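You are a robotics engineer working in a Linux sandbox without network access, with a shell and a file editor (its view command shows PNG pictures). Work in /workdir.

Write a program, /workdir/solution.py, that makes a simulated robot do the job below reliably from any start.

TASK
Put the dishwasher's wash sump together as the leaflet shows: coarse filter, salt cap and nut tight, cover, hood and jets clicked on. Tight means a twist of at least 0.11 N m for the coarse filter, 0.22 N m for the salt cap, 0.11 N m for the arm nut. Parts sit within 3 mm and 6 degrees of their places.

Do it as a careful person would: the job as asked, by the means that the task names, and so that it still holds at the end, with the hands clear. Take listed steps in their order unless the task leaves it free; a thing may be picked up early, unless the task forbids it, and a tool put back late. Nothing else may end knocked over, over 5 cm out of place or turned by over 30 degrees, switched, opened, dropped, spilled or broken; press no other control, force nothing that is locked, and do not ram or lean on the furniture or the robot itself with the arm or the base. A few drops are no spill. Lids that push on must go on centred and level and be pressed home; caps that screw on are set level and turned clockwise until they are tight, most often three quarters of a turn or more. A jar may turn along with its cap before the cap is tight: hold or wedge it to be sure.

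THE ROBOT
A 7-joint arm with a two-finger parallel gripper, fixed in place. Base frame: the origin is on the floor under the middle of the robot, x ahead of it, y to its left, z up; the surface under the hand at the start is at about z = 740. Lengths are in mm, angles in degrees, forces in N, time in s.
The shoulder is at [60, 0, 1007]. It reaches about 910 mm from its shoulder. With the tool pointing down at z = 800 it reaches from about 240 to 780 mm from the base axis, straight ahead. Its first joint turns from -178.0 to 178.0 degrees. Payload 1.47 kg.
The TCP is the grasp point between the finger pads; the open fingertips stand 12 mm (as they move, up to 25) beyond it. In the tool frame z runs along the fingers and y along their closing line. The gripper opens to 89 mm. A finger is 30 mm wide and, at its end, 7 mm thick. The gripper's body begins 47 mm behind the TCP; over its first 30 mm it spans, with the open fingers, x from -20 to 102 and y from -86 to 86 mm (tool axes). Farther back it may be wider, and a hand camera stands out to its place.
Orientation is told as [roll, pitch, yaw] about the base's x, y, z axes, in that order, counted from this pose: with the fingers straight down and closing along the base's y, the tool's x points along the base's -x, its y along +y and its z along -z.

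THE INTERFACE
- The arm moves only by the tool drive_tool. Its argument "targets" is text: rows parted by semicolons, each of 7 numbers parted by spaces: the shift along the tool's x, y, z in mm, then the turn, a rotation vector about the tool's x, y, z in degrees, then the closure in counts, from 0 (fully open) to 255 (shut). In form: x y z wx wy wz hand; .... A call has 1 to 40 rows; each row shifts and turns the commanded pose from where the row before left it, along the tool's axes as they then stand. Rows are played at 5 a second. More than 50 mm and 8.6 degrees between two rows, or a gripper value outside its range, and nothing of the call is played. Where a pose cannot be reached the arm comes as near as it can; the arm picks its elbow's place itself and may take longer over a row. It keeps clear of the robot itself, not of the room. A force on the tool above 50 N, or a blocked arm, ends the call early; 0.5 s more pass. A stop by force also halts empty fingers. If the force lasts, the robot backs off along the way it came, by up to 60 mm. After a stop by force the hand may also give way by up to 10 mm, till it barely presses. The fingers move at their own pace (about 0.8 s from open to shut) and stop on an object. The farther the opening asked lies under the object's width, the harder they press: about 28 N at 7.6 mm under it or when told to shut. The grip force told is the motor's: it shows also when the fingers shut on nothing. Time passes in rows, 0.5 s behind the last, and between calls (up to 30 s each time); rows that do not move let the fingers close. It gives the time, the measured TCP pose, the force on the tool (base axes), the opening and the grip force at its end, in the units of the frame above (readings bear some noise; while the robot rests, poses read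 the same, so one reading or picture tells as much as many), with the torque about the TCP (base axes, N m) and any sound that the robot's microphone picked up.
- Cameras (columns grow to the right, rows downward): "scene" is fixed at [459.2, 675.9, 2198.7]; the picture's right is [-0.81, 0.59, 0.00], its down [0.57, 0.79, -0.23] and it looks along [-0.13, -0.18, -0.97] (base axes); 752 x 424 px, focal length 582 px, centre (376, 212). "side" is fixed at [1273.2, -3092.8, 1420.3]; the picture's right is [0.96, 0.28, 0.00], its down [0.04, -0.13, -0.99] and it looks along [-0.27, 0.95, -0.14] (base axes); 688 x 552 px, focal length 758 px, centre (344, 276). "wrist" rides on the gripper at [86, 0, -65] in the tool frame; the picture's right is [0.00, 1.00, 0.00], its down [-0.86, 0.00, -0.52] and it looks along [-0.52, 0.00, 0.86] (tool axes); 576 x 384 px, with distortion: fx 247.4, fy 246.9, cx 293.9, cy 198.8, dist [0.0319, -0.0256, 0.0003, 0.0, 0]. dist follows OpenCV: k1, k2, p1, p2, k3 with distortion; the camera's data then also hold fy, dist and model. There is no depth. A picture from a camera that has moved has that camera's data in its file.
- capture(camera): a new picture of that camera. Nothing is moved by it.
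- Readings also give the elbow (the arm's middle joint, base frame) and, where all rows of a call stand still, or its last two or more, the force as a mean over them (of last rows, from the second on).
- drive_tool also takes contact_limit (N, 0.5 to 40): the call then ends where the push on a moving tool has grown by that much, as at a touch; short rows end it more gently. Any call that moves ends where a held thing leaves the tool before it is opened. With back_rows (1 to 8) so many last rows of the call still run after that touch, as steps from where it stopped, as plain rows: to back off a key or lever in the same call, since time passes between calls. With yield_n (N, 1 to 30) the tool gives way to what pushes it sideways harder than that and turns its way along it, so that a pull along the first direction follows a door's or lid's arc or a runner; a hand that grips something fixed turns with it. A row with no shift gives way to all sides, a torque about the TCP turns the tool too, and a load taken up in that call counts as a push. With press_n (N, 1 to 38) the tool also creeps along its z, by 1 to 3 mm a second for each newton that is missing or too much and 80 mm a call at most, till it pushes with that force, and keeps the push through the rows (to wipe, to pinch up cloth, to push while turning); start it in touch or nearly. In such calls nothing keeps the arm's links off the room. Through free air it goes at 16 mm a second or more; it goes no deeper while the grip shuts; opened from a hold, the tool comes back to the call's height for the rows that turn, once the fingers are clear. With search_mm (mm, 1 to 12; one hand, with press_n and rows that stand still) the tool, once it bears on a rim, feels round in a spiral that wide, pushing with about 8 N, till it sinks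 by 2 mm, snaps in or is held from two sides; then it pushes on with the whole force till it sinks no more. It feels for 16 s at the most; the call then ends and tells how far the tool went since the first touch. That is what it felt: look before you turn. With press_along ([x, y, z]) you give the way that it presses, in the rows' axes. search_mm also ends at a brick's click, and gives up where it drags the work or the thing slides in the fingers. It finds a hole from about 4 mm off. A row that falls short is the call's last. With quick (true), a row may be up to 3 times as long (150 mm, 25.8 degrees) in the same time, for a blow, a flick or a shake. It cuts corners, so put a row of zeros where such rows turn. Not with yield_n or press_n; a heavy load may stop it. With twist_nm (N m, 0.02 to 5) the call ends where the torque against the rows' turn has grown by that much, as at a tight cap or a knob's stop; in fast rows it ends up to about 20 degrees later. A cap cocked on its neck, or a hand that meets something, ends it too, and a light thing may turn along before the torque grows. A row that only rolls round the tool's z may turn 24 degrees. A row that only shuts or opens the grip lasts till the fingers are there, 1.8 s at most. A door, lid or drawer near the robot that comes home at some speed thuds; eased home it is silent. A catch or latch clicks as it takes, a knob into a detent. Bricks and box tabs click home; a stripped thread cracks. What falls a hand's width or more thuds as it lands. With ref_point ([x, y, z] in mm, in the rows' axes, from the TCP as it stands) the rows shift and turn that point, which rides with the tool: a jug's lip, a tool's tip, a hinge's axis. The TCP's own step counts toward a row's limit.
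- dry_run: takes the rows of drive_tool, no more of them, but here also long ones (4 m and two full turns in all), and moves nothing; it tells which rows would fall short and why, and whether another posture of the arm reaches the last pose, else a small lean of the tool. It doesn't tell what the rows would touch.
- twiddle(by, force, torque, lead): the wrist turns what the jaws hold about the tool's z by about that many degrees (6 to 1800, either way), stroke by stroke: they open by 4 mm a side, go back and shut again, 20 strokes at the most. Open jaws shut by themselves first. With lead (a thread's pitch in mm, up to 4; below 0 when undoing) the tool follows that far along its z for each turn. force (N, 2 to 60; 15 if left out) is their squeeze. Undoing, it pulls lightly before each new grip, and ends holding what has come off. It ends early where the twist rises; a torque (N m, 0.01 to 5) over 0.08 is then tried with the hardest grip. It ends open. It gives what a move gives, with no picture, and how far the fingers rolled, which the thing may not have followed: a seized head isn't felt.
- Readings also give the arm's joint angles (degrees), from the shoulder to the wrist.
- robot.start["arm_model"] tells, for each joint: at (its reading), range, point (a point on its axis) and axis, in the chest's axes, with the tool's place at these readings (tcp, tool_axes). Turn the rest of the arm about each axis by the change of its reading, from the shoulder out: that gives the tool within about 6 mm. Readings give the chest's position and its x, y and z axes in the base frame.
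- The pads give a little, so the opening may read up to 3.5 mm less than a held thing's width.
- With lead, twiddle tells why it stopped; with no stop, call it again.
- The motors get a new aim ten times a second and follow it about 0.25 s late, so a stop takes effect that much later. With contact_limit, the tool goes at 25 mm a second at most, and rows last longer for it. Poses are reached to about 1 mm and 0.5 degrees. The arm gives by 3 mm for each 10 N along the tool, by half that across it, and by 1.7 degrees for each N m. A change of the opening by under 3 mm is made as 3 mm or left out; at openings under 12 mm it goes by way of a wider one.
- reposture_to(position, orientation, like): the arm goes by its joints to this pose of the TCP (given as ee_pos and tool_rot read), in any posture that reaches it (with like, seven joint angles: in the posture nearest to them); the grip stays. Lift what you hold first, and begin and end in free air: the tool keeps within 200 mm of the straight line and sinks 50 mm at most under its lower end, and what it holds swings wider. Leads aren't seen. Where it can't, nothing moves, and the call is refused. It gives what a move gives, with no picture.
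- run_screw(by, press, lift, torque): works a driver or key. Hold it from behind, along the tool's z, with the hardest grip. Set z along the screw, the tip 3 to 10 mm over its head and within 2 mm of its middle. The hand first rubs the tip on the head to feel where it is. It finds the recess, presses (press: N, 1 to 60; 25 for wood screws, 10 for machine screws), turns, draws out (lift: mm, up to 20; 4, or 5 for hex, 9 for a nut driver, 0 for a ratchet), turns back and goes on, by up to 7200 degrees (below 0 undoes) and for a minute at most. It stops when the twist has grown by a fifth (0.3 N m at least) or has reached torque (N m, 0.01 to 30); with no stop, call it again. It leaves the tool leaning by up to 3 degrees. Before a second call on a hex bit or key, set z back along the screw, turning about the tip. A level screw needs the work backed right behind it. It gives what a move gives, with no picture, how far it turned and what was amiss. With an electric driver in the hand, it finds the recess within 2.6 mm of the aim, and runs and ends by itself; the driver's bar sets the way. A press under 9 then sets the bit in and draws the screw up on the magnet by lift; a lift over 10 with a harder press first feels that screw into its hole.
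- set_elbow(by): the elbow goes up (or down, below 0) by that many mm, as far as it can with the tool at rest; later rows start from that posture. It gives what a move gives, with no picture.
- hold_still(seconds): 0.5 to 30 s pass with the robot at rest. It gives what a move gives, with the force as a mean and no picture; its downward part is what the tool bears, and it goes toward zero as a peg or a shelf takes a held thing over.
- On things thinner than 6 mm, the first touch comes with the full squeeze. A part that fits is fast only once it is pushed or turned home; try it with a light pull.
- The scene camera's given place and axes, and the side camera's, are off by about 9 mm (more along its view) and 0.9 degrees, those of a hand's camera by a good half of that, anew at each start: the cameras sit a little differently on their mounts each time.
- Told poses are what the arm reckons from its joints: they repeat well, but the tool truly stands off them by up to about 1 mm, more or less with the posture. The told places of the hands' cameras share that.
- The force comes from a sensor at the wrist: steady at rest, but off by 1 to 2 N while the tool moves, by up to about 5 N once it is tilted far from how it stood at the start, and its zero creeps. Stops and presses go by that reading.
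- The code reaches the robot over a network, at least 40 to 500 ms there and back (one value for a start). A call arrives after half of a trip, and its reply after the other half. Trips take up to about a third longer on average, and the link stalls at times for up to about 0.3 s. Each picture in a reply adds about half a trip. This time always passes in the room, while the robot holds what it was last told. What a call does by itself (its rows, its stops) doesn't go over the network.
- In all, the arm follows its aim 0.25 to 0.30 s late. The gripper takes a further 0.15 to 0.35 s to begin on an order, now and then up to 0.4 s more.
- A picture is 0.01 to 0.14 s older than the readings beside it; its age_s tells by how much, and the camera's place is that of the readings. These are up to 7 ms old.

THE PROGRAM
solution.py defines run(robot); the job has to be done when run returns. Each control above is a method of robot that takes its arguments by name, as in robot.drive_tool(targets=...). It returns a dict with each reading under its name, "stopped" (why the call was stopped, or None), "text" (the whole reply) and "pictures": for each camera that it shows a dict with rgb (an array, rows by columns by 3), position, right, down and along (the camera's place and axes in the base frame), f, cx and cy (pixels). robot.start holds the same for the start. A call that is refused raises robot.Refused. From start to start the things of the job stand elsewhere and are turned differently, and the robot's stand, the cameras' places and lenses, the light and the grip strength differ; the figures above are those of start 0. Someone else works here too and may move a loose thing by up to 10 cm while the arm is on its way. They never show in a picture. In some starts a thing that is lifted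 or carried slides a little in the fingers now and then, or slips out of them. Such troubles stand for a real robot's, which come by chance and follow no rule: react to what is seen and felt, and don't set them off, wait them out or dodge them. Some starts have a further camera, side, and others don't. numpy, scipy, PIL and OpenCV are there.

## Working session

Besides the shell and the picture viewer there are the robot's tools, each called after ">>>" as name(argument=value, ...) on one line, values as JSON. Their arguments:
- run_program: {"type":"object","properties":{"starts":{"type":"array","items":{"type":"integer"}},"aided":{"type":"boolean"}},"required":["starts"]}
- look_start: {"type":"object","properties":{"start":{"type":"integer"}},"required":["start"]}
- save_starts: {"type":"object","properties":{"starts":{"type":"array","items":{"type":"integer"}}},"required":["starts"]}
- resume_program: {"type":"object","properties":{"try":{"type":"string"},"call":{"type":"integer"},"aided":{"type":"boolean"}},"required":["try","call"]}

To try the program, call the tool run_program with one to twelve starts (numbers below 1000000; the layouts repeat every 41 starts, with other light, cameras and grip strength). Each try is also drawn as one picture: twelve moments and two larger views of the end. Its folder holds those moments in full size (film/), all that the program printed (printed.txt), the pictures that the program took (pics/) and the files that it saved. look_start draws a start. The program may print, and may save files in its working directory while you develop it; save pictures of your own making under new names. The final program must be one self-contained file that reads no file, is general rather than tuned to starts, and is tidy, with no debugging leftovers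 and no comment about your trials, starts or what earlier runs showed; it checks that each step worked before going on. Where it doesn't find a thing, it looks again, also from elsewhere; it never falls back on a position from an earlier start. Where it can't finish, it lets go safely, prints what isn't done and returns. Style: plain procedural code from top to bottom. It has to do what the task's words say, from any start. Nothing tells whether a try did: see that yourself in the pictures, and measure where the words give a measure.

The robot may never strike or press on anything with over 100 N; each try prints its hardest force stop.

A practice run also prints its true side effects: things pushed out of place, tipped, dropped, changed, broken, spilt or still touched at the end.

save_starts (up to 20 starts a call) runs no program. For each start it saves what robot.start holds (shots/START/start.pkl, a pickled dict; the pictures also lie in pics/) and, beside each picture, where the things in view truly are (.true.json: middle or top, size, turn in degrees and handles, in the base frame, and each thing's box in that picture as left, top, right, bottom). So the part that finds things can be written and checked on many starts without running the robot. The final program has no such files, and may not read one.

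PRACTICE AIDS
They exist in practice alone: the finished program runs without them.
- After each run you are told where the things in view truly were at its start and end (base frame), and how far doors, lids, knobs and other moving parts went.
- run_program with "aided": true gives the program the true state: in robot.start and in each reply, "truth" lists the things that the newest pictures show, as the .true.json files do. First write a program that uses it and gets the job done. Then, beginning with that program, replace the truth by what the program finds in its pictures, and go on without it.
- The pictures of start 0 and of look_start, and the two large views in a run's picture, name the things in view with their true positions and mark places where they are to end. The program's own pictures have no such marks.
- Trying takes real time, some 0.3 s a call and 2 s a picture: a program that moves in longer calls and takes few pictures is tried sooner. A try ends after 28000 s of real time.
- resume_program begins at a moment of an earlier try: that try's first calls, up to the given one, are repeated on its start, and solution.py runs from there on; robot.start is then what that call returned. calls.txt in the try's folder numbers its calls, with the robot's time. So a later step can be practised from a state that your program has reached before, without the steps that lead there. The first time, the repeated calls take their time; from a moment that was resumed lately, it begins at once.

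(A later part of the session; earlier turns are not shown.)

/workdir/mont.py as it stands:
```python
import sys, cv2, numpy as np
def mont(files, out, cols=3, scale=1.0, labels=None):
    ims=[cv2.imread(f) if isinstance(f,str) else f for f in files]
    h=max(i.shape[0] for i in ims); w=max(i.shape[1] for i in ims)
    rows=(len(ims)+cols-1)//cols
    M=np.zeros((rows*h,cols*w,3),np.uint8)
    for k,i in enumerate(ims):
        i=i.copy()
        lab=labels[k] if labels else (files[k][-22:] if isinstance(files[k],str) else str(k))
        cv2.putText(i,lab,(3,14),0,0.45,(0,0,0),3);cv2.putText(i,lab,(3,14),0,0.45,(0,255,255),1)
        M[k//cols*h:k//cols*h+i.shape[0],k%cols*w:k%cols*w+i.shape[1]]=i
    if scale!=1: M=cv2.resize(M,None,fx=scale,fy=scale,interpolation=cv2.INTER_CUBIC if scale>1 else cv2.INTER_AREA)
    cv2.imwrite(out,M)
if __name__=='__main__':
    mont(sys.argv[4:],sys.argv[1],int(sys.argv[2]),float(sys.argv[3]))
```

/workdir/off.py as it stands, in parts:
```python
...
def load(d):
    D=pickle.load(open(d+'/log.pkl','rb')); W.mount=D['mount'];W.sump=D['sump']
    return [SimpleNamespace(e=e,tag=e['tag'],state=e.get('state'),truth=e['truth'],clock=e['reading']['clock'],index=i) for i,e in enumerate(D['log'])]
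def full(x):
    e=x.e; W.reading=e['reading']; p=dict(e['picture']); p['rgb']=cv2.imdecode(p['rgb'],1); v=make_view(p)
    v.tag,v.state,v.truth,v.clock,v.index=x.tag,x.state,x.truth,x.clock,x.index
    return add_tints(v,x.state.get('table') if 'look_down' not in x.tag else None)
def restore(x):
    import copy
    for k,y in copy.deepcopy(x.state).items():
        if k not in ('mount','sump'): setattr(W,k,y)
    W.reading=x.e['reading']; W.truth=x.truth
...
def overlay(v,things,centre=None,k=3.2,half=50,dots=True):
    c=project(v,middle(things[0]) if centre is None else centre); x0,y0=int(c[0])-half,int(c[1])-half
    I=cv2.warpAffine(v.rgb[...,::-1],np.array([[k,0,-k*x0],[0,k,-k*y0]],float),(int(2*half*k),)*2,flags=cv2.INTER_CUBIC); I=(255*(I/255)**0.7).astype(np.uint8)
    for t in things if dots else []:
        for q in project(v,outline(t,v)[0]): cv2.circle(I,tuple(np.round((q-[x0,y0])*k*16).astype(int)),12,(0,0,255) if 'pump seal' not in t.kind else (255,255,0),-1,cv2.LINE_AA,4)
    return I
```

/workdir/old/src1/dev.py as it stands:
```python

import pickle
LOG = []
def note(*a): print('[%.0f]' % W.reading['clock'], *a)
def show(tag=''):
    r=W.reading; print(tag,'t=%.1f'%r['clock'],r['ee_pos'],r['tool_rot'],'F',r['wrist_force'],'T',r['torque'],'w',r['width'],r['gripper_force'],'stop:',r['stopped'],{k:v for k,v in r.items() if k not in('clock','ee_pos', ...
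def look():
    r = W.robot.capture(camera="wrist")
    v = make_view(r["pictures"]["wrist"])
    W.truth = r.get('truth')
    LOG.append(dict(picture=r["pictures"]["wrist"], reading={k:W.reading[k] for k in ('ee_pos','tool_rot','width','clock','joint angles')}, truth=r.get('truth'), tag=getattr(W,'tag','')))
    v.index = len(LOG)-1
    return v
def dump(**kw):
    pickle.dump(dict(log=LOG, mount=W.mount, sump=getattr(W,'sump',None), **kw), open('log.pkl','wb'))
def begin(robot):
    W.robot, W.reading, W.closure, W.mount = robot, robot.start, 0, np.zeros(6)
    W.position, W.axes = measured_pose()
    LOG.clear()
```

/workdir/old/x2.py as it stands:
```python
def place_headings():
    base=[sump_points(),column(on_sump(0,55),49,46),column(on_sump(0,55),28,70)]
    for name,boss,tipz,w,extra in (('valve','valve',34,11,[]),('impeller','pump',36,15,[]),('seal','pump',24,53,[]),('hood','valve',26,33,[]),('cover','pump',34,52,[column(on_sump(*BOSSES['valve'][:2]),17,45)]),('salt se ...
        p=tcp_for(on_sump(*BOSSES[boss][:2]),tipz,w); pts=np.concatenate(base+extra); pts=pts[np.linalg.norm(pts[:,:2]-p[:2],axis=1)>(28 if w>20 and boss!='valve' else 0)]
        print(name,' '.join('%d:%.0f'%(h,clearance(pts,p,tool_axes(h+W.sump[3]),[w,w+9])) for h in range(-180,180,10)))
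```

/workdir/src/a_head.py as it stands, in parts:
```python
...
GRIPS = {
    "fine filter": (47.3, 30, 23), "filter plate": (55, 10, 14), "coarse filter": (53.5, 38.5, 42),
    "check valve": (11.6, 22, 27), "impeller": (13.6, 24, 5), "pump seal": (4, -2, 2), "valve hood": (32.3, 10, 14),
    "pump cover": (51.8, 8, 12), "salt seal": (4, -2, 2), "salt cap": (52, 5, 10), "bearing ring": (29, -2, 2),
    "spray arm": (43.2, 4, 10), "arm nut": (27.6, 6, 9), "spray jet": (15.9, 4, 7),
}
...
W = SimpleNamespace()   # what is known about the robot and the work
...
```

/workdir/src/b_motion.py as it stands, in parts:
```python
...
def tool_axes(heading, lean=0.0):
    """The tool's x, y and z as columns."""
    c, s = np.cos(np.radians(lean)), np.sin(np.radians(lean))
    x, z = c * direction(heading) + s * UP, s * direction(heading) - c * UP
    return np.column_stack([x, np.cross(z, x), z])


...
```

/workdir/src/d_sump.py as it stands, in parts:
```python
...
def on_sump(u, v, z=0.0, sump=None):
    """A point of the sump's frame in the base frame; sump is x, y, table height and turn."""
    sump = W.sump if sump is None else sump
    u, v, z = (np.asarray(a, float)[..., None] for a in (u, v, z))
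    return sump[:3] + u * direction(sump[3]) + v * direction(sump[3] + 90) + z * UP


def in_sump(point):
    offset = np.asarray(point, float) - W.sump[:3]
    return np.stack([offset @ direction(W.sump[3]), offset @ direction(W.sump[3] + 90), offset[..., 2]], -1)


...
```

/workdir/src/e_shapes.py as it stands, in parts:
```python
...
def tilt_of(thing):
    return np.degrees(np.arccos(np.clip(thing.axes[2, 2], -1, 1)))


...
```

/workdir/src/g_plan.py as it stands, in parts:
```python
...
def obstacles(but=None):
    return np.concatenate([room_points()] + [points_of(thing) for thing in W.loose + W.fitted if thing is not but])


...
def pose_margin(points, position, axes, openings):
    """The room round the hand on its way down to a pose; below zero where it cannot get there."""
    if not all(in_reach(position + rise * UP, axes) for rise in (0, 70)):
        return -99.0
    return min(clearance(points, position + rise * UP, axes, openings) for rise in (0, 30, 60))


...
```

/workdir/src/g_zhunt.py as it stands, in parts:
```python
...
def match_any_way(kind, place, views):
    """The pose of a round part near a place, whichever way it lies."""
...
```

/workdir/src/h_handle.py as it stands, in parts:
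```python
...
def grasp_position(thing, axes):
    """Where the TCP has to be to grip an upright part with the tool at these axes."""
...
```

```bash
cd /workdir/src; cat c_camera.py d_sump.py e_shapes.py
```

```text
# ---------------------------------------------------------------- the hand camera

def make_view(picture):
    """A picture with the pose that it was taken from, its colour gradients and its edges."""
    position, axes = measured_pose()
    u, _, vt = np.linalg.svd(np.array([picture["right"], picture["down"], picture["along"]], float))
    view = SimpleNamespace(
        told_axes=u @ vt, told_place=np.array(picture["position"], float), tcp=position, tool=axes,
        focal=np.array([picture["f"], picture["fy"]]), centre=np.array([picture["cx"], picture["cy"]]),
        dist=np.array(picture["dist"], float), opening=W.reading["width"], rgb=picture["rgb"])
    view.tone = cv2.GaussianBlur(np.sqrt(view.rgb.astype(np.float32) + 5), (0, 0), 0.7)
    view.gx, view.gy = cv2.Scharr(view.tone, -1, 1, 0) / 32, cv2.Scharr(view.tone, -1, 0, 1) / 32
    mask_fingers(view)
    return view


def look():
    return make_view(W.robot.capture(camera="wrist")["pictures"]["wrist"])


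def camera(view, mount=None):
    """The camera's true axes (rows) and place; mount is its error: three turns, three shifts."""
    mount = W.mount if mount is None else mount
    turn = cv2.Rodrigues(np.radians(mount[:3]))[0]
    return turn @ view.told_axes, view.told_place + view.told_axes.T @ mount[3:]


def project(view, points, mount=None):
    axes, place = camera(view, mount)
    local = (points - place) @ axes.T
    flat = local[..., :2] / np.maximum(local[..., 2:], 1.0)
    r2 = np.minimum((flat ** 2).sum(-1, keepdims=True), 2.5)
    k1, k2, p1 = view.dist[:3]
    bent = flat * (1 + k1 * r2 + k2 * r2 ** 2 + 2 * p1 * flat[..., 1:]) + p1 * r2 * np.array([0, 1])
    return bent * view.focal + view.centre


def sample(image, pixels):
    flat = pixels.reshape(-1, pixels.shape[-2], 2).astype(np.float32)
    values = cv2.remap(image, flat[..., 0], flat[..., 1], cv2.INTER_LINEAR, borderMode=cv2.BORDER_REPLICATE)
    return values.reshape(pixels.shape[:-1] + image.shape[2:])


def mask_fingers(view):
    """Mark where the picture shows the room, and there the edges as (cos, sin) of twice their angle."""
    view.clear = np.zeros(view.rgb.shape[:2], np.float32)
    view.clear[3:-3, 3:-3] = 1
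    half, tip = view.opening / 2, tip_length(view.opening)
    for side in (-1, 1):
        for x, y0, y1, z0, z1 in ((15.5, -0.8, 8.5, tip + 0.8, tip - 45), (16, 0, 14, tip - 12, tip - 45),
                                  (19, 0, 24, tip - 30, tip - 60), (21, 6, 38, tip - 45, tip - 80)):
            corners = np.array([[a, side * (half + b), c] for a in (-x, x) for b in (y0, y1) for c in (z0, z1)])
            pixels = project(view, view.tcp + corners @ view.tool.T)
            cv2.fillConvexPoly(view.clear, cv2.convexHull(np.round(pixels).astype(np.int32)), 0)
    xx, yy, xy = (view.gx ** 2).sum(2), (view.gy ** 2).sum(2), (view.gx * view.gy).sum(2)
    scale = view.clear / (xx + yy + 4 * np.median(xx + yy))
    view.edges = np.dstack([(yy - xx) * scale, -2 * xy * scale, view.clear])


def pose_to_see(target, distance, heading, lean):
    """Where the TCP has to be for the camera to look at the target from that distance."""
    local = np.array([86.0, 0.0, -65.0]) + distance * np.array([-0.518, 0.0, 0.856])
    return np.asarray(target, float) - tool_axes(heading, lean) @ local


def find_edges(view, points, tangents, outward, sign, span):
    """The strongest edge across each projected model point, within span pixels.

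    sign is +1 where the picture gets brighter outward, -1 where it gets darker, 0 for any change.
    Returns the edge pixels, their normals and their strengths (0 where there is none)."""
    pixels = project(view, points)
    along = project(view, points + 0.1 * tangents) - pixels
    normals = along[:, ::-1] * [1, -1] / (np.linalg.norm(along, axis=1, keepdims=True) + 1e-9)
    normals *= np.where(((project(view, points + 0.1 * outward) - pixels) * normals).sum(1) < 0, -1, 1)[:, None]
    steps = np.arange(-span, span + 0.01, 0.25)
    line = pixels[:, None] + steps[:, None] * normals[:, None]
    slope = sample(view.gx, line) * normals[:, None, :1] + sample(view.gy, line) * normals[:, None, 1:]
    sign = np.broadcast_to(sign, len(points))[:, None]
    slope = np.where(sign == 0, np.sqrt((slope ** 2).mean(-1)), sign * slope.mean(-1))
    best, peak = slope.argmax(1), slope.max(1)
    weights = np.maximum(0, slope - 0.7 * peak[:, None]) * (abs(steps - steps[best][:, None]) < 1.6)
    offset = (weights * steps).sum(1) / (weights.sum(1) + 1e-9)
    valid = (best > 0) & (best < len(steps) - 1) & (peak > 0.1) & (sample(view.clear, line).min(1) > 0.5)
    return pixels + offset[:, None] * normals, normals, peak * valid


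# ---------------------------------------------------------------- the sump

def on_sump(u, v, z=0.0, sump=None):
    """A point of the sump's frame in the base frame; sump is x, y, table height and turn."""
    sump = W.sump if sump is None else sump
    u, v, z = (np.asarray(a, float)[..., None] for a in (u, v, z))
    return sump[:3] + u * direction(sump[3]) + v * direction(sump[3] + 90) + z * UP


def in_sump(point):
    offset = np.asarray(point, float) - W.sump[:3]
    return np.stack([offset @ direction(W.sump[3]), offset @ direction(W.sump[3] + 90), offset[..., 2]], -1)


def circle_response(view, grid, radius, cell):
    """How well a circle that is darker inside fits at each point of a level grid."""
    pixels = project(view, grid)
    grey = cv2.GaussianBlur(sample(view.tone.mean(2), pixels), (0, 0), 0.6)
    gx, gy = cv2.Scharr(grey, -1, 1, 0) / 32, cv2.Scharr(grey, -1, 0, 1) / 32
    weight = (sample(view.clear, pixels) > 0.5) / (np.hypot(gx, gy) + 0.25)
    size = int(radius / cell) + 3
    y, x = np.mgrid[-size:size + 1, -size:size + 1]
    distance = np.hypot(x, y) + 1e-6
    ring = np.exp(-0.5 * ((distance - radius / cell) / 0.6) ** 2)
    ring /= ring.sum()
    return (cv2.filter2D(gx * weight, -1, ring * x / distance) + cv2.filter2D(gy * weight, -1, ring * y / distance))


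def detect_sump(view):
    """The best place for the pattern of the sump's four rims in one picture, and its score."""
    cell = 2.0
    corner = np.array([-100.0, -500.0])
    grid = np.stack(np.meshgrid(corner[0] + cell * np.arange(500), corner[1] + cell * np.arange(700), [0.0]), -1)[:, :, 0]
    rims = [BOSSES[name] for name in ("bowl", "pump", "valve", "salt")]
    maps = [circle_response(view, grid + (TABLE_Z + z) * UP, r, cell).astype(np.float32) for _, _, z, r in rims]
    maps = [cv2.dilate(m, np.ones((2, 2), np.uint8)) for m in maps]
    best = (-1.0, None)
    for turn in np.arange(-180.0, 180.0, 2.0):
        total = 0
        for (u, v, _, _), response in zip(rims, maps):
            dx, dy, _ = (u * direction(turn) + v * direction(turn + 90)) / cell
            total = total + cv2.warpAffine(response, np.array([[1, 0, -dx], [0, 1, -dy]]), response.shape[::-1])
        row, column = np.unravel_index(total.argmax(), total.shape)
        if total[row, column] / 4 > best[0]:
            best = (total[row, column] / 4, np.array([*grid[row, column, :2], TABLE_Z, turn]))
    return best


def rim_points(names, sump):
    """Points round the named rims, with their tangents, outward directions and edge signs."""
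    angles = np.arange(0, 360, 7.5)
    outward = np.tile(np.column_stack([np.cos(np.radians(angles)), np.sin(np.radians(angles)), 0 * angles]), (len(names), 1))
    u, v, z, radius = np.repeat([BOSSES[name] for name in names], len(angles), axis=0).T
    signs = np.repeat([name != "tower" for name in names], len(angles)).astype(int)
    return on_sump(u, v, z, sump) + radius[:, None] * outward, np.cross(UP, outward), outward, signs


def calibrate(views, spans):
    """Fit the camera's mount and the sump's pose to the rims; returns the share of edges that agree."""
    names = list(BOSSES)
    for span in spans:
        points, tangents, outward, signs = rim_points(names, W.sump)
        edges = [find_edges(view, points, tangents, outward, signs, span) for view in views]

        def errors(x):
            model = rim_points(names, x[6:])[0]
            parts = [((project(view, model, x[:6]) - pixels) * normals).sum(1)[strength > 0]
                     for view, (pixels, normals, strength) in zip(views, edges)]
            return np.concatenate(parts + [x[:3] / 1.5, x[3:6] / 15, np.full(3000, x[8] - TABLE_Z)])

        fit = least_squares(errors, np.r_[W.mount, W.sump], loss="cauchy", f_scale=max(0.4, span / 6), max_nfev=15)
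        W.mount, W.sump = fit.x[:6], fit.x[6:]
    return (abs(fit.fun[:-3006]) < 0.6).sum() / (len(views) * len(points))


def align_views(views):
    """A first mount and sump pose that explain where each picture puts the sump; False if they disagree."""
    rims = np.array(list(BOSSES.values())).T[:3]
    seen = [(view, project(view, on_sump(*rims, sump))) for view, (score, sump) in zip(views, map(detect_sump, views))
            if score > 0.3 and np.linalg.norm(sump[:2] - W.sump[:2]) < 40 and abs(wrap(sump[3] - W.sump[3])) < 12]
    if len(seen) < 4:
        return False

    def errors(x):
        parts = [(project(view, on_sump(*rims, x[6:]), x[:6]) - pixels).ravel() for view, pixels in seen]
        return np.concatenate(parts + [x[:3] / 0.3, x[3:6] / 2, [(x[8] - TABLE_Z) * 3]])

    fit = least_squares(errors, np.r_[W.mount, W.sump], loss="soft_l1")
    W.mount, W.sump = fit.x[:6], fit.x[6:]
    return True


def find_sump():
    """Look over the table until the sump shows, then walk round it; returns the views of that walk."""
    first = bearing(W.position)
    reposture(SHOULDER + 400 * direction(first) + 70 * UP, tool_axes(first, 31))
    best = (-1.0, None)
    for distance, angle in ((450, 25), (450, -10), (450, 55), (350, 10), (550, 40), (400, -45), (400, 85), (500, 0)):
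        move(SHOULDER + distance * direction(angle) + 50 * UP, angle, 31)
        raise_elbow()
        best = max(best, detect_sump(look()), key=lambda found: found[0])
        note("sump score", best)
        if best[0] > 0.45 or (angle >= 40 and best[0] > 0.35):
            W.sump, best, views = best[1], (-1.0, None), []
            for swing, lean, distance in ((0, 0, 260), (-70, 25, 220), (-140, 0, 250), (-40, -10, 260),
                                          (70, 25, 220), (130, 0, 250)):
                heading = bearing(W.sump) + swing
                move(pose_to_see(on_sump(0, -10, 45), distance, heading, lean), heading, lean)
                raise_elbow()
                views.append(look())
            if align_views(views) and calibrate(views, (4, 3, 2, 1.5)) > 0.4:
                return views
            W.mount = np.zeros(6)
    raise Mishap("the sump was not found")


def measure_sump(views):
    """Look at the sump from close by, to learn its pose and how the camera truly sits on the hand."""
    for u, v, z, heading in ((-15, 70, 90, 130), (10, 85, 90, 70), (50, -17, 150, 0), (-55, -40, 85, 0),
                             (45, -105, 90, -60), (-50, -70, 85, -125)):
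        travel(on_sump(u, v, z), W.sump[3] + heading, 0)
        views.append(look())
    for view in views:
        mask_fingers(view)
    agreement = calibrate(views, (3, 2, 1.5, 1.5))
    note("sump", W.sump.round(2), "mount", W.mount.round(2), "agreement", agreement)
    if agreement < 0.3:
        raise Mishap("the sump's rims could not be measured")


def find_rim(boss, view):
    """The middle of a boss's rim, where this picture shows it."""
    points, tangents, outward, signs = rim_points([boss], W.sump)
    shift = np.zeros(3)
    for span in (3, 2, 1.5):
        found, normals, strength = find_edges(view, points + shift, tangents, outward, signs, span)
        shift[:2] = least_squares(lambda x: np.r_[((project(view, points + [*x, 0]) - found) * normals).sum(1)[strength > 0], x / 2],
                                  shift[:2], loss="cauchy", f_scale=0.5).x
    return on_sump(*BOSSES[boss][:3]) + shift

# ---------------------------------------------------------------- matching shapes to pictures

def turned(angle, axis=UP):
    return cv2.Rodrigues(np.radians(angle) * np.asarray(axis, float))[0]


def make_thing(kind, foot, axes=np.eye(3)):
    return SimpleNamespace(kind=kind, foot=np.array(foot, float), axes=axes)


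def size_of(kind):
    """A part's largest radius and its height."""
    return np.max(PROFILES[kind], axis=0)


def middle(thing):
    return thing.foot + size_of(thing.kind)[1] / 2 * thing.axes[:, 2]


def tilt_of(thing):
    return np.degrees(np.arccos(np.clip(thing.axes[2, 2], -1, 1)))


def azimuth(vector):
    return np.degrees(np.arctan2(vector[1], vector[0]))


def swung(thing, turn):
    """The thing as it would be after that turn about its middle."""
    return make_thing(thing.kind, middle(thing) + turn @ (thing.foot - middle(thing)), turn @ thing.axes)


def flipped(thing):
    return swung(thing, turned(180, thing.axes[:, 0]))


def circle(radius, height, count, x=0.0):
    """Points on a level circle, and their tangents."""
    angles = np.linspace(0, 2 * np.pi, count, endpoint=False)
    outward = np.column_stack([np.cos(angles), np.sin(angles), 0 * angles])
    return radius * outward + [x, 0, height], np.cross(UP, outward)


@lru_cache(maxsize=None)
def section(kind):
    """The inside of a part's half section, as a picture with 4 pixels to the mm."""
    inside = np.zeros((260, 260), np.uint8)
    cv2.fillPoly(inside, [np.round((np.array(PROFILES[kind]) + [0, 2]) * 64).astype(np.int32)], 1, shift=4)
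    inside[:, :2] = inside[:, 2:3]
    return cv2.erode(inside, np.ones((3, 3), np.uint8))


def shows(kind, points, sight):
    """Which points of a part its own body does not hide from an eye in that direction."""
    ray = points[:, None] + sight * np.arange(0.7, 2 * max(size_of(kind)), 1.0)[:, None]
    rows, columns = (ray[..., 2] + 2) * 4 + 0.5, np.hypot(ray[..., 0], ray[..., 1]) * 4 + 0.5
    return ~section(kind)[np.clip(rows.astype(int), 0, 259), np.clip(columns.astype(int), 0, 259)].any(1)


@lru_cache(maxsize=None)
def round_outline(kind, slope, distance):
    """What an eye toward +x sees of a round part: edge points, their tangents and surface points."""
    radius, height = size_of(kind)
    sight = np.array([np.cos(np.radians(slope)), 0, np.sin(np.radians(slope))])
    eye = height / 2 * UP + distance * sight
    corners, edges, skin = np.array(PROFILES[kind], float), [], []
    for (r, z), (dr, dz) in zip(corners, np.roll(corners, -1, axis=0) - corners):
        if r > 0:
            edges.append(circle(r, z, int(np.clip(2 * r, 12, 48))))
        cosine = (dz * r + dr * (eye[2] - z)) / (dz * eye[0] + 1e-9)
        if dz > 3 and r > 0 and abs(cosine) < 1:
            for side in (-1, 1):
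                outward = np.array([cosine, side * np.sqrt(1 - cosine ** 2), 0])
                steps = np.linspace(0, 1, int(dz / 3) + 2)[1:-1, None]
                edges.append(((r + steps * dr) * outward + (z + steps * dz) * UP,
                              np.tile((dr * outward + dz * UP) / np.hypot(dr, dz), (len(steps), 1))))
        if r + dr / 2 > 2 and dz >= -0.5:
            skin.append(circle(r + dr / 2, z + dz / 2, 16)[0])
    points, tangents = (np.concatenate(column) for column in zip(*edges))
    skin = np.concatenate(skin)
    seen = shows(kind, points, unit(eye - points)[:, None])
    return points[seen], tangents[seen], skin[shows(kind, skin, unit(eye - skin)[:, None])]


@lru_cache(maxsize=None)
def blade_outline():
    """Edge points and tangents of the spray arm's blades, nozzles and pegs."""
    x = np.r_[-136:-25:4.0, 28:137:4.0]
    edges = [(np.column_stack([x, side * (20.3 - 0.0636 * abs(x)), 0 * x + 16]),
              np.column_stack([1 + 0 * x, -side * 0.0636 * np.sign(x), 0 * x])) for side in (-1, 1)]
    edges += [circle(1.8, 16, 8, x) for x in NOZZLES] + [circle(4.3, 24, 14, x) for x in PEGS]
    return tuple(np.concatenate(column) for column in zip(*edges))


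def outline(thing, view):
    """The thing's edge points, their tangents and its surface points that face the view."""
    eye = (camera(view)[1] - middle(thing)) @ thing.axes
    slope = np.degrees(np.arctan2(eye[2], np.hypot(*eye[:2])))
    shape = round_outline(thing.kind, min(2 * round(slope / 2), 89), 1.2 ** round(np.log(np.linalg.norm(eye)) / np.log(1.2)))
    facing = thing.axes @ turned(np.degrees(np.arctan2(eye[1], eye[0])))
    points, tangents, skin = (part @ facing.T for part in shape)
    if thing.kind == "spray arm":
        on_top = points @ thing.axes[:, 2] > 9
        points, tangents = (np.concatenate([hub[on_top], blade @ thing.axes.T])
                            for hub, blade in zip((points, tangents), blade_outline()))
    if hasattr(thing, "shown"):
        keep = thing.shown(points @ thing.axes)
        points, tangents = points[keep], tangents[keep]
    return thing.foot + points, tangents, thing.foot + skin


def shifted_pixels(view, points, shifts):
    pixels = project(view, points)
    slopes = np.stack([project(view, points + step) - pixels for step in np.eye(3)])
    return pixels + (shifts @ slopes.reshape(3, -1)).reshape(len(shifts), -1, 2)


def edge_score(thing, views, shifts=np.zeros((1, 3))):
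    """How well the pictures' edges follow the thing's outline (1 at best), for each shift of it."""
    total = seen = count = 0
    for view in views:
        points, tangents, _ = outline(thing, view)
        along = project(view, points + 0.1 * tangents) - project(view, points)
        angle = 2 * np.arctan2(along[:, 1], along[:, 0])
        values = sample(view.edges, shifted_pixels(view, points, shifts))
        total = total + values[..., 0] @ np.cos(angle) + values[..., 1] @ np.sin(angle)
        seen, count = seen + values[..., 2].sum(1), max(count, len(points))
    return total / np.maximum(seen + 0.1 * count, 0.5 * count)


def level_shifts(span, step):
    u, v = np.meshgrid(*2 * [np.arange(-span, span + 0.01, step)])
    return on_sump(u.ravel(), v.ravel()) - W.sump[:3]


def refine(thing, views, shifts, turns=(), spans=(2.5, 1.5, 1.5)):
    """Fit the thing's pose to the pictures' edges, along and about the given directions only."""
    twists = np.array([[*shift, 0, 0, 0] for shift in shifts] + [[0, 0, 0, *np.radians(turn)] for turn in turns])
    for span in spans:
        centre, rows, errors = middle(thing), [], []
        for view in views:
            points, tangents, _ = outline(thing, view)
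            found, normals, strength = find_edges(view, points, tangents, UP, 0, span)
            pixels, good = project(view, points), strength > 0.15
            moved = points + twists[:, None, :3] + np.cross(twists[:, None, 3:], points - centre)
            rows.append(((project(view, moved) - pixels) * normals).sum(2).T[good])
            errors.append(((found - pixels) * normals).sum(1)[good])
        rows, errors, step = np.concatenate(rows), np.concatenate(errors), np.zeros(len(twists))
        for _ in range(6):
            weighted = rows.T / (1 + ((errors - rows @ step) / (0.3 * span)) ** 2)
            step = np.linalg.solve(weighted @ rows + 0.3 * np.eye(len(twists)), weighted @ errors)
        shift, turn = np.split(step @ twists, 2)
        turn = cv2.Rodrigues(turn)[0]
        thing.foot, thing.axes = centre + shift + turn @ (thing.foot - centre), turn @ thing.axes
    thing.score = edge_score(thing, views)[0]
    return thing
```

```bash
cd /workdir/src; cat f_search.py; cat ../off.py ../ed.py
```

```text
# ---------------------------------------------------------------- finding the parts

def add_tints(view, table=None):
    """Give the view its colours against those of the table, which are taken from the view if not given."""
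    logs = np.log(cv2.GaussianBlur(view.rgb.astype(np.float32), (0, 0), 0.8) + 8)
    tints = logs @ np.array([[1 / 3, 1, -0.5], [1 / 3, 0, 1], [1 / 3, -1, -0.5]], np.float32)
    if table is None:
        pixels = project(view, on_sump(*np.mgrid[-200:160:8, -370:340:8]).reshape(-1, 3))
        table = np.median(sample(tints, pixels)[sample(view.clear, pixels) > 0.5], axis=0)
    view.table = table
    view.tints = np.dstack([(tints - table) * view.clear[..., None], view.clear])
    return view


def likeness(kind, tints, slack=1.0):
    """How well these colours suit a kind of part, from 0 to 1."""
    colour = np.array(COLOURS[kind])
    spread = slack * (np.array([0.25, 0.12, 0.05]) + 0.2 * np.linalg.norm(colour[1:]) * np.array([0.3, 1, 0.6]))
    return np.exp(-0.5 * (((tints - colour) / spread) ** 2).sum(-1))


def colour_score(thing, views, shifts=np.zeros((1, 3))):
    """How well the pictures' colour suits the thing (1 at best), for each shift of it."""
    total = sum(sample(view.tints, shifted_pixels(view, outline(thing, view)[2], shifts)).sum(1) for view in views)
    return likeness(thing.kind, total[:, :3] / (total[:, 3:] + 1e-3)) * (total[:, 3] > 3)


def best_match(choices, views, shifts):
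    """The likeliest of these poses of a thing, each tried at all the shifts."""
    scores = np.array([edge_score(choice, views, shifts) * colour_score(choice, views, shifts) ** 0.2 for choice in choices])
    index, shift = np.unravel_index(scores.argmax(), scores.shape)
    best = make_thing(choices[index].kind, choices[index].foot + shifts[shift], choices[index].axes)
    best.score = scores.max()
    return best


def grid_of(*lines):
    """All sums of one vector from each line; a line is a direction, how far it goes either way, and its step."""
    shifts = np.zeros((1, 3))
    for way, span, step in lines:
        shifts = (shifts[:, None] + np.arange(-span, span + 0.01, step)[:, None] * way).reshape(-1, 3)
    return shifts


def views_of(point, views, margin=15):
    size = np.array(views[0].rgb.shape[1::-1])
    return [view for view in views if (abs(project(view, point) - size / 2) < size / 2 + margin).all()]


def peg_evidence(arm, views):
    """Above zero where the middle peg is on the arm's +x blade; on the other, three nozzles look alike."""
    patch, total = grid_of((arm.axes[:, 0], 5, 0.5), (arm.axes[:, 1], 5, 0.5)) + 16 * arm.axes[:, 2], 0.0
    for view in views:
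        for side in (-1, 1):
            pixels = project(view, arm.foot + patch + side * np.array([42, PEGS[1], 100])[:, None, None] * arm.axes[:, 0])
            if sample(view.clear, pixels).min() > 0.9:
                inner, spot, outer = (values - np.median(values) for values in sample(view.tone, pixels).mean(2))
                nozzle = (inner + outer) / 2
                if inner @ outer > 0.5 * np.linalg.norm(inner) * np.linalg.norm(outer):
                    oddness = ((spot - nozzle) ** 2).sum() / (nozzle ** 2).sum()
                    total += side * np.clip(np.log(oddness / 0.3), -1.5, 1.5)
    return total


def turn_arm(arm, views, angles):
    """Turn the spray arm about its hub to where its blades and pegs are seen."""
    choices = [make_thing(arm.kind, arm.foot, turned(angle) @ arm.axes) for angle in angles]
    arm.axes = max(choices, key=lambda choice: edge_score(choice, views)[0]).axes
    refine(arm, views, np.eye(3)[:2], [UP])
    if peg_evidence(arm, views) < 0:
        arm.axes = arm.axes @ turned(180)
    return refine(arm, views, np.eye(3)[:2], [UP])


def candidates(kind, heights, places, views, count):
    """The likeliest spots for a part that stands upright within 20 mm of the places, at one of these heights."""
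    shifts, found = level_shifts(20, 2), []
    for place in places:
        near = views_of(place, views)
        for height in heights if near else []:
            thing = make_thing(kind, place + height * UP)
            thing.shown = lambda points: np.hypot(*points.T[:2]) < 60
            colour = colour_score(thing, near, shifts)
            if colour.max() > 0.2:
                likely = shifts[colour > 0.2]
                scores = edge_score(thing, near, likely) * colour[colour > 0.2] ** 0.2
                found.append((scores.max(), make_thing(kind, thing.foot + likely[scores.argmax()])))
    best = [thing for _, thing in sorted(found, key=lambda entry: -entry[0])[:count]]
    for thing in best:
        near = views_of(thing.foot, views, 60)
        if kind == "spray arm":
            turn_arm(thing, near, np.arange(0, 180, 1.5))
        else:
            refine(thing, near, np.eye(3)[:2])
        thing.score *= colour_score(thing, near)[0] ** 0.2
    return sorted(best, key=lambda thing: -thing.score)


def footprint(thing):
    """Upright columns that cover the thing, as rows of x, y, radius and the height of the top."""
    radius, height = size_of(thing.kind)
    if thing.kind == "spray arm":
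        along = np.linspace(-136, 136, 19)
        centres = middle(thing) + along[:, None] * thing.axes[:, 0]
        return np.column_stack([centres[:, :2], 21.7 - 0.07 * abs(along), centres[:, 2] + 15])
    upright, flat = abs(thing.axes[2, 2]), np.hypot(*thing.axes[:2, 2])
    centre = middle(thing)
    return np.array([[*centre[:2], np.hypot(radius, flat * height / 2), centre[2] + upright * height / 2 + flat * radius]])


def overlap(one, other):
    a, b = footprint(one), footprint(other)
    return (np.linalg.norm(a[:, None, :2] - b[:, :2], axis=2) < a[:, None, 2] + b[:, 2] - 5).any()


def mistaken(thing):
    """Whether a match rests on the edges of a part that is known to be there."""
    own = points_of(thing)
    return any((cKDTree(points_of(other)).query(own)[0] < 4.5).mean() > 0.42 or np.linalg.norm(middle(thing) - middle(other)) < 9
               for other in W.loose + W.fitted if other.kind not in SEALS)


def find_leaflet(views):
    """The middle of the leaflet's lower edge in the sump's frame, and its turn."""
    along = np.r_[np.linspace(-205, 205, 42), np.repeat([-210, 210], 14)]
    up = np.r_[np.zeros(42), np.tile(np.linspace(5, 135, 14), 2)]
    inward = np.array([[0, 1]] * 42 + [[1, 0]] * 14 + [[-1, 0]] * 14)
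    u, v = np.mgrid[130:250:2.5, -70:120:3.0].reshape(2, -1)
    best = (-1.0, None)
    for turn in np.arange(-14.0, 14.1, 1.0):
        sheet = np.array([direction(W.sump[3] + turn + 90), 0.454 * direction(W.sump[3] + turn) + 0.891 * UP])
        contrast = 0
        for view in views:
            outside, inside = (sample(view.tints, shifted_pixels(
                view, on_sump(190, 0) + (np.column_stack([along, up]) + side * inward) @ sheet,
                on_sump(u - 190, v) - W.sump[:3])) for side in (-2.5, 2.5))
            seen = (outside[..., 3] > 0.99) & (inside[..., 3] > 0.99)
            contrast = contrast + (seen * np.clip((inside - outside) @ [0.3, -1, 2, 0], -0.2, 0.2)).sum(1)
        index = contrast.argmax()
        best = max(best, (contrast[index], (u[index], v[index], turn)))
    return best[1]


def find_parts(views, wanted, least=0.22):
    """Share out the likeliest spots on the table among the wanted kinds of part."""
    u, v = np.mgrid[-200:281:40, -360:341:40].reshape(2, -1)
    off_sump = (abs(u) > 55) | (abs(v) > 90)
    spots = []
    for kind in set(wanted):
        heights = (REST_HEIGHT, 0) if kind in RINGS else (0,)
        spots += candidates(kind, heights, on_sump(u[off_sump], v[off_sump]), views, 4 + 2 * wanted.count(kind))
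    found = []
    for spot in sorted(spots, key=lambda thing: -thing.score):
        u, v, _ = in_sump(spot.foot)
        if (spot.score > least and (abs(u) > 75 or abs(v) > 110)
                and sum(thing.kind == spot.kind for thing in found) < wanted.count(spot.kind)
                and not any(overlap(spot, thing) for thing in found + W.loose)):
            found.append(spot)
    return found


def look_down(u, v, distance=300):
    """A view of the table from straight above that point."""
    heading = W.sump[3]
    poses = [(pose_to_see(on_sump(u, v), distance, heading, lean), heading, lean) for lean in (31, 24, 16, 8, 0)]
    travel(*next((pose for pose in poses if in_reach(pose[0], tool_axes(*pose[1:]), 14)), poses[-1]), FULL_OPENING)
    return add_tints(look())


def survey(shift=0):
    """Pictures from above of the whole work area."""
    return [look_down(u + shift, v + shift)
            for u, v in ((-110, -250), (90, -250), (90, 0), (90, 250), (-110, 250), (-110, 0), (-10, -40))]


def find_rest():
    """The rails that the rings lie on, as points."""
    rings = {thing.kind: thing.foot for thing in W.loose if thing.kind in RINGS and in_sump(thing.foot)[2] > 5}
    if len(rings) < 2:
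        return np.zeros((0, 3))
    order = [kind for kind in RINGS if kind in rings]
    along = unit(rings[order[0]] - rings[order[-1]])
    centre = rings[order[0]] - {"pump seal": 79, "salt seal": -5}[order[0]] * along
    return np.array([centre + a * along + b * np.cross(UP, along) for a in np.arange(-108, 109, 4) for b in (-11, 0, 11)])


def take_stock():
    """Find the leaflet and the loose parts, as they stand at the start."""
    W.first_views = survey()
    W.leaflet = find_leaflet(W.first_views)
    W.table = np.median([view.table for view in W.first_views], axis=0)
    W.loose = find_parts(W.first_views, list(PROFILES) + 2 * ["spray jet"])
    W.first_stock = [make_thing(thing.kind, thing.foot, thing.axes) for thing in W.loose]
    W.rest = find_rest()
    note("leaflet", W.leaflet, [(t.kind, in_sump(t.foot).round().tolist(), round(t.score, 2)) for t in W.loose if t.score < 0.5], len(W.loose))
import glob,pickle,json,sys,time
exec(''.join(open(f).read() for f in sorted(glob.glob('/workdir/src/[a-y]_*.py'))))
exec(open('/workdir/src/dev.py').read())
from mont import mont
def load(d):
    D=pickle.load(open(d+'/log.pkl','rb')); W.mount=D['mount'];W.sump=D['sump']
    return [SimpleNamespace(e=e,tag=e['tag'],state=e.get('state'),truth=e['truth'],clock=e['reading']['clock'],index=i) for i,e in enumerate(D['log'])]
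def full(x):
    e=x.e; W.reading=e['reading']; p=dict(e['picture']); p['rgb']=cv2.imdecode(p['rgb'],1); v=make_view(p)
    v.tag,v.state,v.truth,v.clock,v.index=x.tag,x.state,x.truth,x.clock,x.index
    return add_tints(v,x.state.get('table') if 'look_down' not in x.tag else None)
def restore(x):
    import copy
    for k,y in copy.deepcopy(x.state).items():
        if k not in ('mount','sump'): setattr(W,k,y)
    W.reading=x.e['reading']; W.truth=x.truth
def back(v,px,z):
    axes,place=camera(v); K=np.array([[v.focal[0],0,v.centre[0]],[0,v.focal[1],v.centre[1]],[0,0,1]])
    n=cv2.undistortPoints(np.array([[px]],float),K,v.dist)[0,0]; d=np.r_[n,1]@axes
    return place+d*(W.sump[2]+z-place[2])/d[2]
def overlay(v,things,centre=None,k=3.2,half=50,dots=True):
    c=project(v,middle(things[0]) if centre is None else centre); x0,y0=int(c[0])-half,int(c[1])-half
    I=cv2.warpAffine(v.rgb[...,::-1],np.array([[k,0,-k*x0],[0,k,-k*y0]],float),(int(2*half*k),)*2,flags=cv2.INTER_CUBIC); I=(255*(I/255)**0.7).astype(np.uint8)
    for t in things if dots else []:
        for q in project(v,outline(t,v)[0]): cv2.circle(I,tuple(np.round((q-[x0,y0])*k*16).astype(int)),12,(0,0,255) if 'pump seal' not in t.kind else (255,255,0),-1,cv2.LINE_AA,4)
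    return I
def edit(p,*pairs):
    p='/workdir/src/'+p; s=open(p).read()
    for a,b in pairs:
        if isinstance(a,tuple):
            i=s.index(a[0]); j=s.index(a[1],i) if a[1] else len(s); s=s[:i]+b+s[j:]
        else:
            assert a in s,(p,a); s=s.replace(a,b)
    open(p,'w').write(s)
```

```bash
cd /workdir; ls runs | tail -30; grep -h "STOP" runs/031_*/notes.txt | cut -c1-170 | head -20; grep -n "pump seal\|drag\|LOST" runs/033_start9/notes.txt | cut -c1-150 | tail -40; cat x2.py
```

```text
031_start24
031_start25
031_start26
031_start27
031_start28
031_start29
032_start0
032_start1
032_start2
032_start20
032_start21
032_start23
032_start24
032_start25
032_start26
032_start29
032_start3
032_start4
033_start1
033_start10
033_start12
033_start13
033_start2
033_start3
033_start4
033_start5
033_start6
033_start7
033_start8
033_start9
[150] STOP stopped in row 3: it sank and bears again, or is held from two sides;  47.9 [274.6, 507.8, 804.8] [0.4, -0.1, -0.3]
[186] STOP stopped in row 3: it sank and bears again, or is held from two sides;  55.6 [274.5, 509.1, 810.1] [0.2, -0.6, 0.3]
|240 F5,3 T0.02 [234] STOP stopped in row 17: the torque grew by the amount asked; the commanded  53.9 [275.6, 507.7, 823.8] [0.6, 0.7, 0.9]
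[280] STOP stopped in row 3: it sank and bears again, or is held from two sides;  11.2 [339.4, 375.2, 798.6] [0.5, -0.1, 0.0]
[452] STOP stopped in row 3: it sank and bears again, or is held from two sides;  51.4 [300.7, 418.7, 799.0] [0.1, -0.5, 1.0]
|82 F6,4 T0.04 |165 F3,1 T0.05 |248 F5,4 T0.04 |331 F4,3 T0.03 |414 F4,3 T0.05 |497 F4,3 T0.04 |580 F4,3 T0.04 |663 F4,3 T0.02 [652] STOP stopped in row 11: the torque gr
[730] STOP stopped in row 3: it sank and bears again, or is held from two sides;  43.0 [349.0, 480.5, 856.6] [-0.3, 0.3, 0.3]
|260 F0,-1 T0.00 |520 F2,-0 T0.01 |780 F2,-0 T0.01 |1040 F3,-0 T0.01 |1300 F2,-0 T0.01 |1560 F2,-0 T0.02 |1820 F2,-0 T0.02 |2080 F2,-0 T0.02 [865] STOP stopped in row 11:
[967] STOP stopped in row 3: it sank and bears again, or is held from two sides;  15.7 [296.8, 530.8, 871.5] [0.0, -0.7, 2.2]
[239] STOP stopped in row 3: it sank and bears again, or is held from two sides;  47.6 [275.6, 505.9, 806.2] [0.1, -0.2, 1.0]
|240 F2,2 T-0.01 [312] STOP stopped in row 16: the torque grew by the amount asked; the commanded  54.1 [275.8, 508.2, 823.1] [-0.1, 0.9, 1.4]
[358] STOP stopped in row 3: it sank and bears again, or is held from two sides;  11.6 [338.3, 375.4, 798.9] [0.2, -0.2, -0.1]
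|83 F5,10 T0.06 |166 F12,-0 T0.09 |249 F9,-0 T0.07 |332 F7,0 T0.04 [687] STOP stopped in row 12: the torque grew by the amount asked; the commanded  51.7 [392.7, 445.5, 7
|403 F1,0 T-0.01 0.02 0.00 0.01 0.00 0.01 0.02 0.00 0.00 0.00 0.01 0.00 0.00 0.00 0.00 0.00 0.01 0.02 0.02 0.00 0.00 0.02 0.01 0.02 0.00 -0.01 0.01 0.01 0.01 0.00 0.00 0.
|260 F2,0 T-0.01 |520 F1,1 T0.02 |780 F1,0 T0.00 |1040 F1,-0 T-0.02 |1300 F2,-0 T-0.02 |1560 F1,1 T0.00 |1820 F0,0 T0.00 |2080 F1,-0 T0.04 [978] STOP stopped in row 11: t
|240 F2,3 T0.03 [247] STOP stopped in row 17: the torque grew by the amount asked; the commanded  53.2 [452.7, 14.3, 823.6] [0.9, 0.8, 0.2]
[330] STOP stopped in row 3: it sank and bears again, or is held from two sides;  14.0 [407.8, -67.4, 801.5] [0.9, 1.3, 0.8]
|83 F1,0 T0.03 |166 F1,3 T0.03 |249 F1,3 T0.04 |332 F2,3 T0.03 |415 F3,5 T0.02 |498 F2,5 T0.04 |581 F1,3 T0.02 |664 F2,5 T0.04 [750] STOP stopped in row 11: the torque gr
|260 F4,-0 T0.00 |520 F1,0 T0.00 |780 F4,0 T0.02 |1040 F4,0 T0.02 |1300 F4,0 T0.02 |1560 F4,0 T0.02 |1820 F4,0 T-0.01 |2080 F1,0 T0.02 [943] STOP stopped in row 11: the t
|240 F3,3 T0.04 [230] STOP stopped in row 16: the torque grew by the amount asked; the commanded  53.7 [310.2, 400.9, 823.2] [-0.3, 0.8, 0.2]
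37:[391] LOST the fingers missed the fine filter
47:[491] LOST the fingers missed the fine filter
56:[574] LOST the fingers missed the fine filter
65:[666] LOST the fingers missed the fine filter
70:[693] LOST the filter plate slipped out of the fingers
86:[794] LOST the coarse filter slipped out of the fingers
117:[1085] LOST the check valve slipped out of the fingers
133:[1203] LOST the impeller slipped out of the fingers
146:[1343] LOST the fingers missed the impeller
160:[1525] LOST there was no room to grip the impeller
172:[1646] LOST the fingers missed the impeller
193:[1814] pick pump seal [  92. -268.    9.] tilt 0 heading -141 lean 35
194:[1818] sight pump seal 0.77 TRUE[0.7 0.4 0.2] t0
195:[1832] DROPPED pump seal [-63.  -7. 102.]
196:[1835] LOST the pump seal slipped out of the fingers
197:[1865] missing ['pump seal'] {'fine filter', 'impeller', 'pump seal', 'check valve', 'filter plate', 'coarse filter'}
201:[1886] inspect pump seal [-20. -54.  26.] tilt 28 score 0.72 TRUE[ 1.1  0.2 -0.3] t29
202:[1886] drag pump seal [-43. -49.  39.] -75 20 1.6638806322989357
203:[1907] LOST there was no room to grip the pump seal
204:[1938] missing ['pump seal'] {'fine filter', 'impeller', 'pump seal', 'check valve', 'filter plate', 'coarse filter'}
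208:[1959] inspect pump seal [-19. -54.  26.] tilt 27 score 0.72 TRUE[ 1.3  0.2 -0.3] t28
209:[1959] drag pump seal [-40. -45.  39.] -60 20 2.892342929614145
210:[1980] LOST there was no room to grip the pump seal
211:[2014] missing ['pump seal'] {'fine filter', 'impeller', 'pump seal', 'check valve', 'filter plate', 'coarse filter'}
215:[2030] inspect pump seal [-17. -57.  26.] tilt 26 score 0.77 TRUE[ 0.6 -0.2  0. ] t27
216:[2030] drag pump seal [-37. -46.  39.] -75 20 3.05299955266491
217:[2049] LOST there was no room to grip the pump seal
218:[2081] missing ['pump seal'] {'fine filter', 'impeller', 'pump seal', 'check valve', 'filter plate', 'coarse filter'}
222:[2103] inspect pump seal [-13. -56.  25.] tilt 26 score 0.74 TRUE[ 0.3  0.3 -0.3] t26
223:[2103] drag pump seal [-36. -50.  37.] -60 0 3.3050119888183076
224:[2120] LOST there was no room to grip the pump seal
225:[2154] missing ['pump seal'] {'fine filter', 'impeller', 'pump seal', 'check valve', 'filter plate', 'coarse filter'}
229:[2174] inspect pump seal [-11. -55.  25.] tilt 25 score 0.73 TRUE[ 0.8 -0.3 -0.3] t26
230:[2174] drag pump seal [-35. -50.  37.] -90 -20 1.2524303087206388
231:[2190] LOST there was no room to grip the pump seal
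232:[2225] missing ['pump seal'] {'fine filter', 'impeller', 'pump seal', 'check valve', 'filter plate', 'coarse filter'}
236:[2245] inspect pump seal [-11. -56.  25.] tilt 25 score 0.71 TRUE[1.1 0.3 0.1] t26
237:[2245] drag pump seal [-34. -50.  37.] -60 0 2.8272975290557056
238:[2269] LOST there was no room to grip the pump seal
239:[2269] FAILED pump seal
from ed import edit
edit('i_steps.py', ("return down > 70 and astray < 0.2 * down", "return down > 250 and astray < 0.08 * down"), ("(-85, -125, -50) if", "(-65, -120, -45) if"))
```

```bash
cd /workdir; grep -h "STOP" runs/031_*/notes.txt | grep -v "sank\|torque grew" | cut -c1-200 | head; sed -n 25,66p runs/033_start9/notes.txt | cut -c1-170; cat > x3.py <<'E'
from off import *
L=load('runs/033_start9')
xs=[x for x in L if 1866<x.clock<1887]
ims=[]
for x in xs:
    v=full(x); restore(x); print(x.tag,x.clock)
    ims.append(overlay(v,[],centre=on_sump(-20,-54,26),k=2.2,half=90,dots=False))
cv2.imwrite('m.png',np.hstack(ims[:3]))
E
timeout 100 python x3.py
```

```text
[466] STOP stopped in row 1: the held thing left the tool; the commanded pose is  0.0 [558.3, 420.1, 850.4] [-0.7, 0.3, -0.1]
[346] STOP stopped in row 4: the held thing left the tool; the commanded pose is  0.0 [626.9, 229.8, 878.3] [0.7, -0.6, 0.4]
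[278] inspect fine filter [ 76. 315.  53.] tilt 78 score 0.44 TRUE[ 305.6   53.4 -769.3] t90
[278] pick fine filter [ 76. 338.  58.] tilt 102 heading 90 lean 62
[307] width 0.0
[309] LOST the fingers missed the fine filter
[342] missing ['fine filter'] {'fine filter'}
[342]   likely [ 72. 316.  29.] 0.063 TRUE[ 309.2   56.  -744.8] t90
[342]   likely [ 96. 140.  65.] 0.051 TRUE[ 167.8  163.6 -780.8] t90
[342]   likely [-64. 164.  35.] 0.048 TRUE[ 298.   259.6 -750.8] t90
[348] NARROW WAY 10 True False
[370] inspect fine filter [ 79. 314.  54.] tilt 77 score 0.43 TRUE[ 303.    52.7 -770.2] t90
[370] pick fine filter [ 79. 336.  59.] tilt 103 heading 90 lean 55
[389] width 0.0
[391] LOST the fingers missed the fine filter
[425] missing ['fine filter'] {'fine filter'}
[425]   likely [ 68. 320.  29.] 0.057 TRUE[ 314.8   56.  -744.8] t90
[425]   likely [ 96. 140.  65.] 0.05 TRUE[ 167.8  163.6 -780.8] t90
[425]   likely [-64. 164.  35.] 0.048 TRUE[ 298.   259.6 -750.8] t90
[432] NARROW WAY 10 True False
[455] inspect fine filter [ 77. 316.  51.] tilt 78 score 0.44 TRUE[ 305.9   52.4 -767.1] t90
[455] pick fine filter [ 77. 339.  56.] tilt 102 heading -90 lean -21
[455] NARROW WAY 10 True False
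[489] width 0.0
[491] LOST the fingers missed the fine filter
[523] missing ['fine filter'] {'fine filter'}
[523]   likely [ 72. 320.  29.] 0.066 TRUE[ 312.    53.1 -744.8] t90
[523]   likely [ 96. 140.  65.] 0.052 TRUE[ 167.8  163.6 -780.8] t90
[523]   likely [-56. 176.  41.] 0.049 TRUE[ 300.8  245.5 -756.8] t90
[529] NARROW WAY 10 True False
[552] inspect fine filter [ 92. 316.  53.] tilt 78 score 0.42 TRUE[ 294.9   42.2 -769. ] t90
[552] pick fine filter [ 92. 338.  58.] tilt 102 heading 90 lean 62
[572] width 0.0
[574] LOST the fingers missed the fine filter
[609] missing ['fine filter'] {'fine filter'}
[609]   likely [ 72. 320.  29.] 0.062 TRUE[ 312.    53.1 -744.8] t90
[609]   likely [ 96. 140.  65.] 0.05 TRUE[ 167.8  163.6 -780.8] t90
[609]   likely [-64. 164.  35.] 0.048 TRUE[ 298.   259.6 -750.8] t90
[618] NARROW WAY 10 True False
[642] inspect fine filter [ 46. 321.  28.] tilt 78 score 0.44 TRUE[ 330.8   70.5 -744.1] t90
[642] pick fine filter [ 46. 343.  33.] tilt 102 heading 90 lean 55
[664] width 0.0
[666] LOST the fingers missed the fine filter
[666] FAILED fine filter
pump seal look_round 1871.1
pump seal look_round 1878.7
pump seal look_round 1886.3
```

View /workdir/m.png

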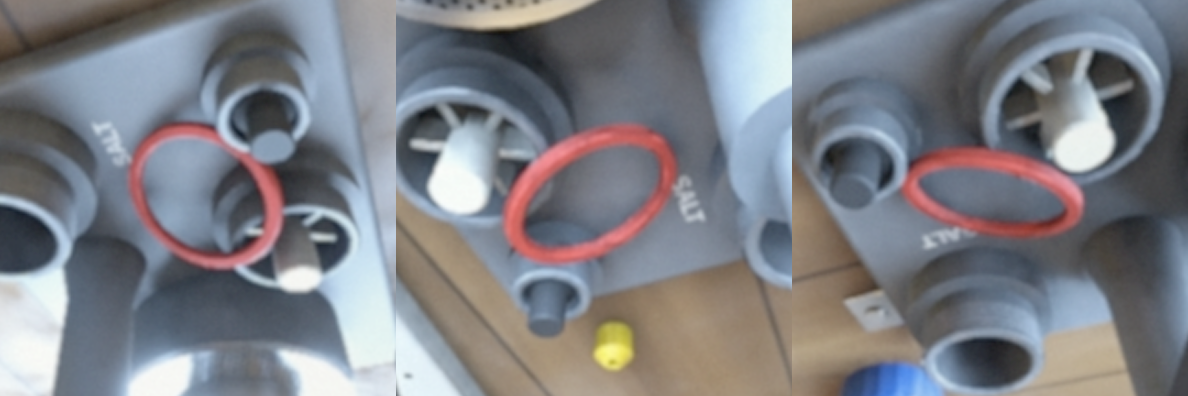

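```bash
cd /workdir; cat > x3.py <<'E'
from off import *
L=load('runs/033_start9')
xs=[x for x in L if 1866<x.clock<1887]
vs=[full(x) for x in xs]; restore(xs[-1])
t=match_any_way('pump seal',on_sump(-20,-54,26),vs); print(in_sump(t.foot),tilt_of(t))
P=obstacles(); P=P[np.linalg.norm(P[:,:2]-t.foot[:2],axis=1)<400]
for tips in (-2,0.5):
  GRIPS['pump seal']=(4,tips,2)
  for lean in (-35,-20,-10,10,20,35,50):
    r=[]
    for h in np.arange(-180,180,10.):
        ax=tool_axes(W.sump[3]+h,lean); p=grasp_position(t,ax)
        r.append((round(pose_margin(P,p,ax,(4,12.5)),1),h))
    print(tips,lean,sorted(r)[::-1][:4])
E
timeout 200 python x3.py
```

```text
[-21.08463794 -53.47696311  24.69815825] 28.41047351565164
-2 -35 [(3.2, -90.0), (2.3, -100.0), (-0.2, -110.0), (-1.6, -80.0)]
-2 -20 [(1.5, -90.0), (-0.2, -100.0), (-1.5, -80.0), (-1.7, 150.0)]
-2 -10 [(-0.5, -100.0), (-0.7, -90.0), (-1.7, 150.0), (-1.9, -80.0)]
-2 10 [(-0.3, -110.0), (-1.3, -100.0), (-1.9, 0.0), (-2.4, -90.0)]
-2 20 [(-1.1, -100.0), (-1.6, -110.0), (-1.7, -90.0), (-3.1, -80.0)]
-2 35 [(-1.2, -100.0), (-1.3, -90.0), (-2.3, 110.0), (-2.8, -70.0)]
-2 50 [(-1.6, -90.0), (-2.1, -100.0), (-2.4, 130.0), (-2.6, -70.0)]
0.5 -35 [(4.7, -90.0), (4.4, -100.0), (1.9, -110.0), (-0.2, -80.0)]
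0.5 -20 [(2.4, -90.0), (-0.1, -80.0), (-0.5, -100.0), (-0.9, 140.0)]
0.5 -10 [(1.8, -90.0), (-0.1, -80.0), (-0.5, -100.0), (-0.8, -70.0)]
0.5 10 [(0.9, -100.0), (0.8, -110.0), (0.1, -90.0), (-0.9, 160.0)]
0.5 20 [(0.8, -100.0), (0.6, -90.0), (-0.8, -110.0), (-2.7, -80.0)]
0.5 35 [(0.8, -100.0), (0.6, -90.0), (-1.2, 40.0), (-1.4, -70.0)]
0.5 50 [(0.0, -90.0), (-0.4, 130.0), (-0.5, -100.0), (-1.3, -70.0)]
```

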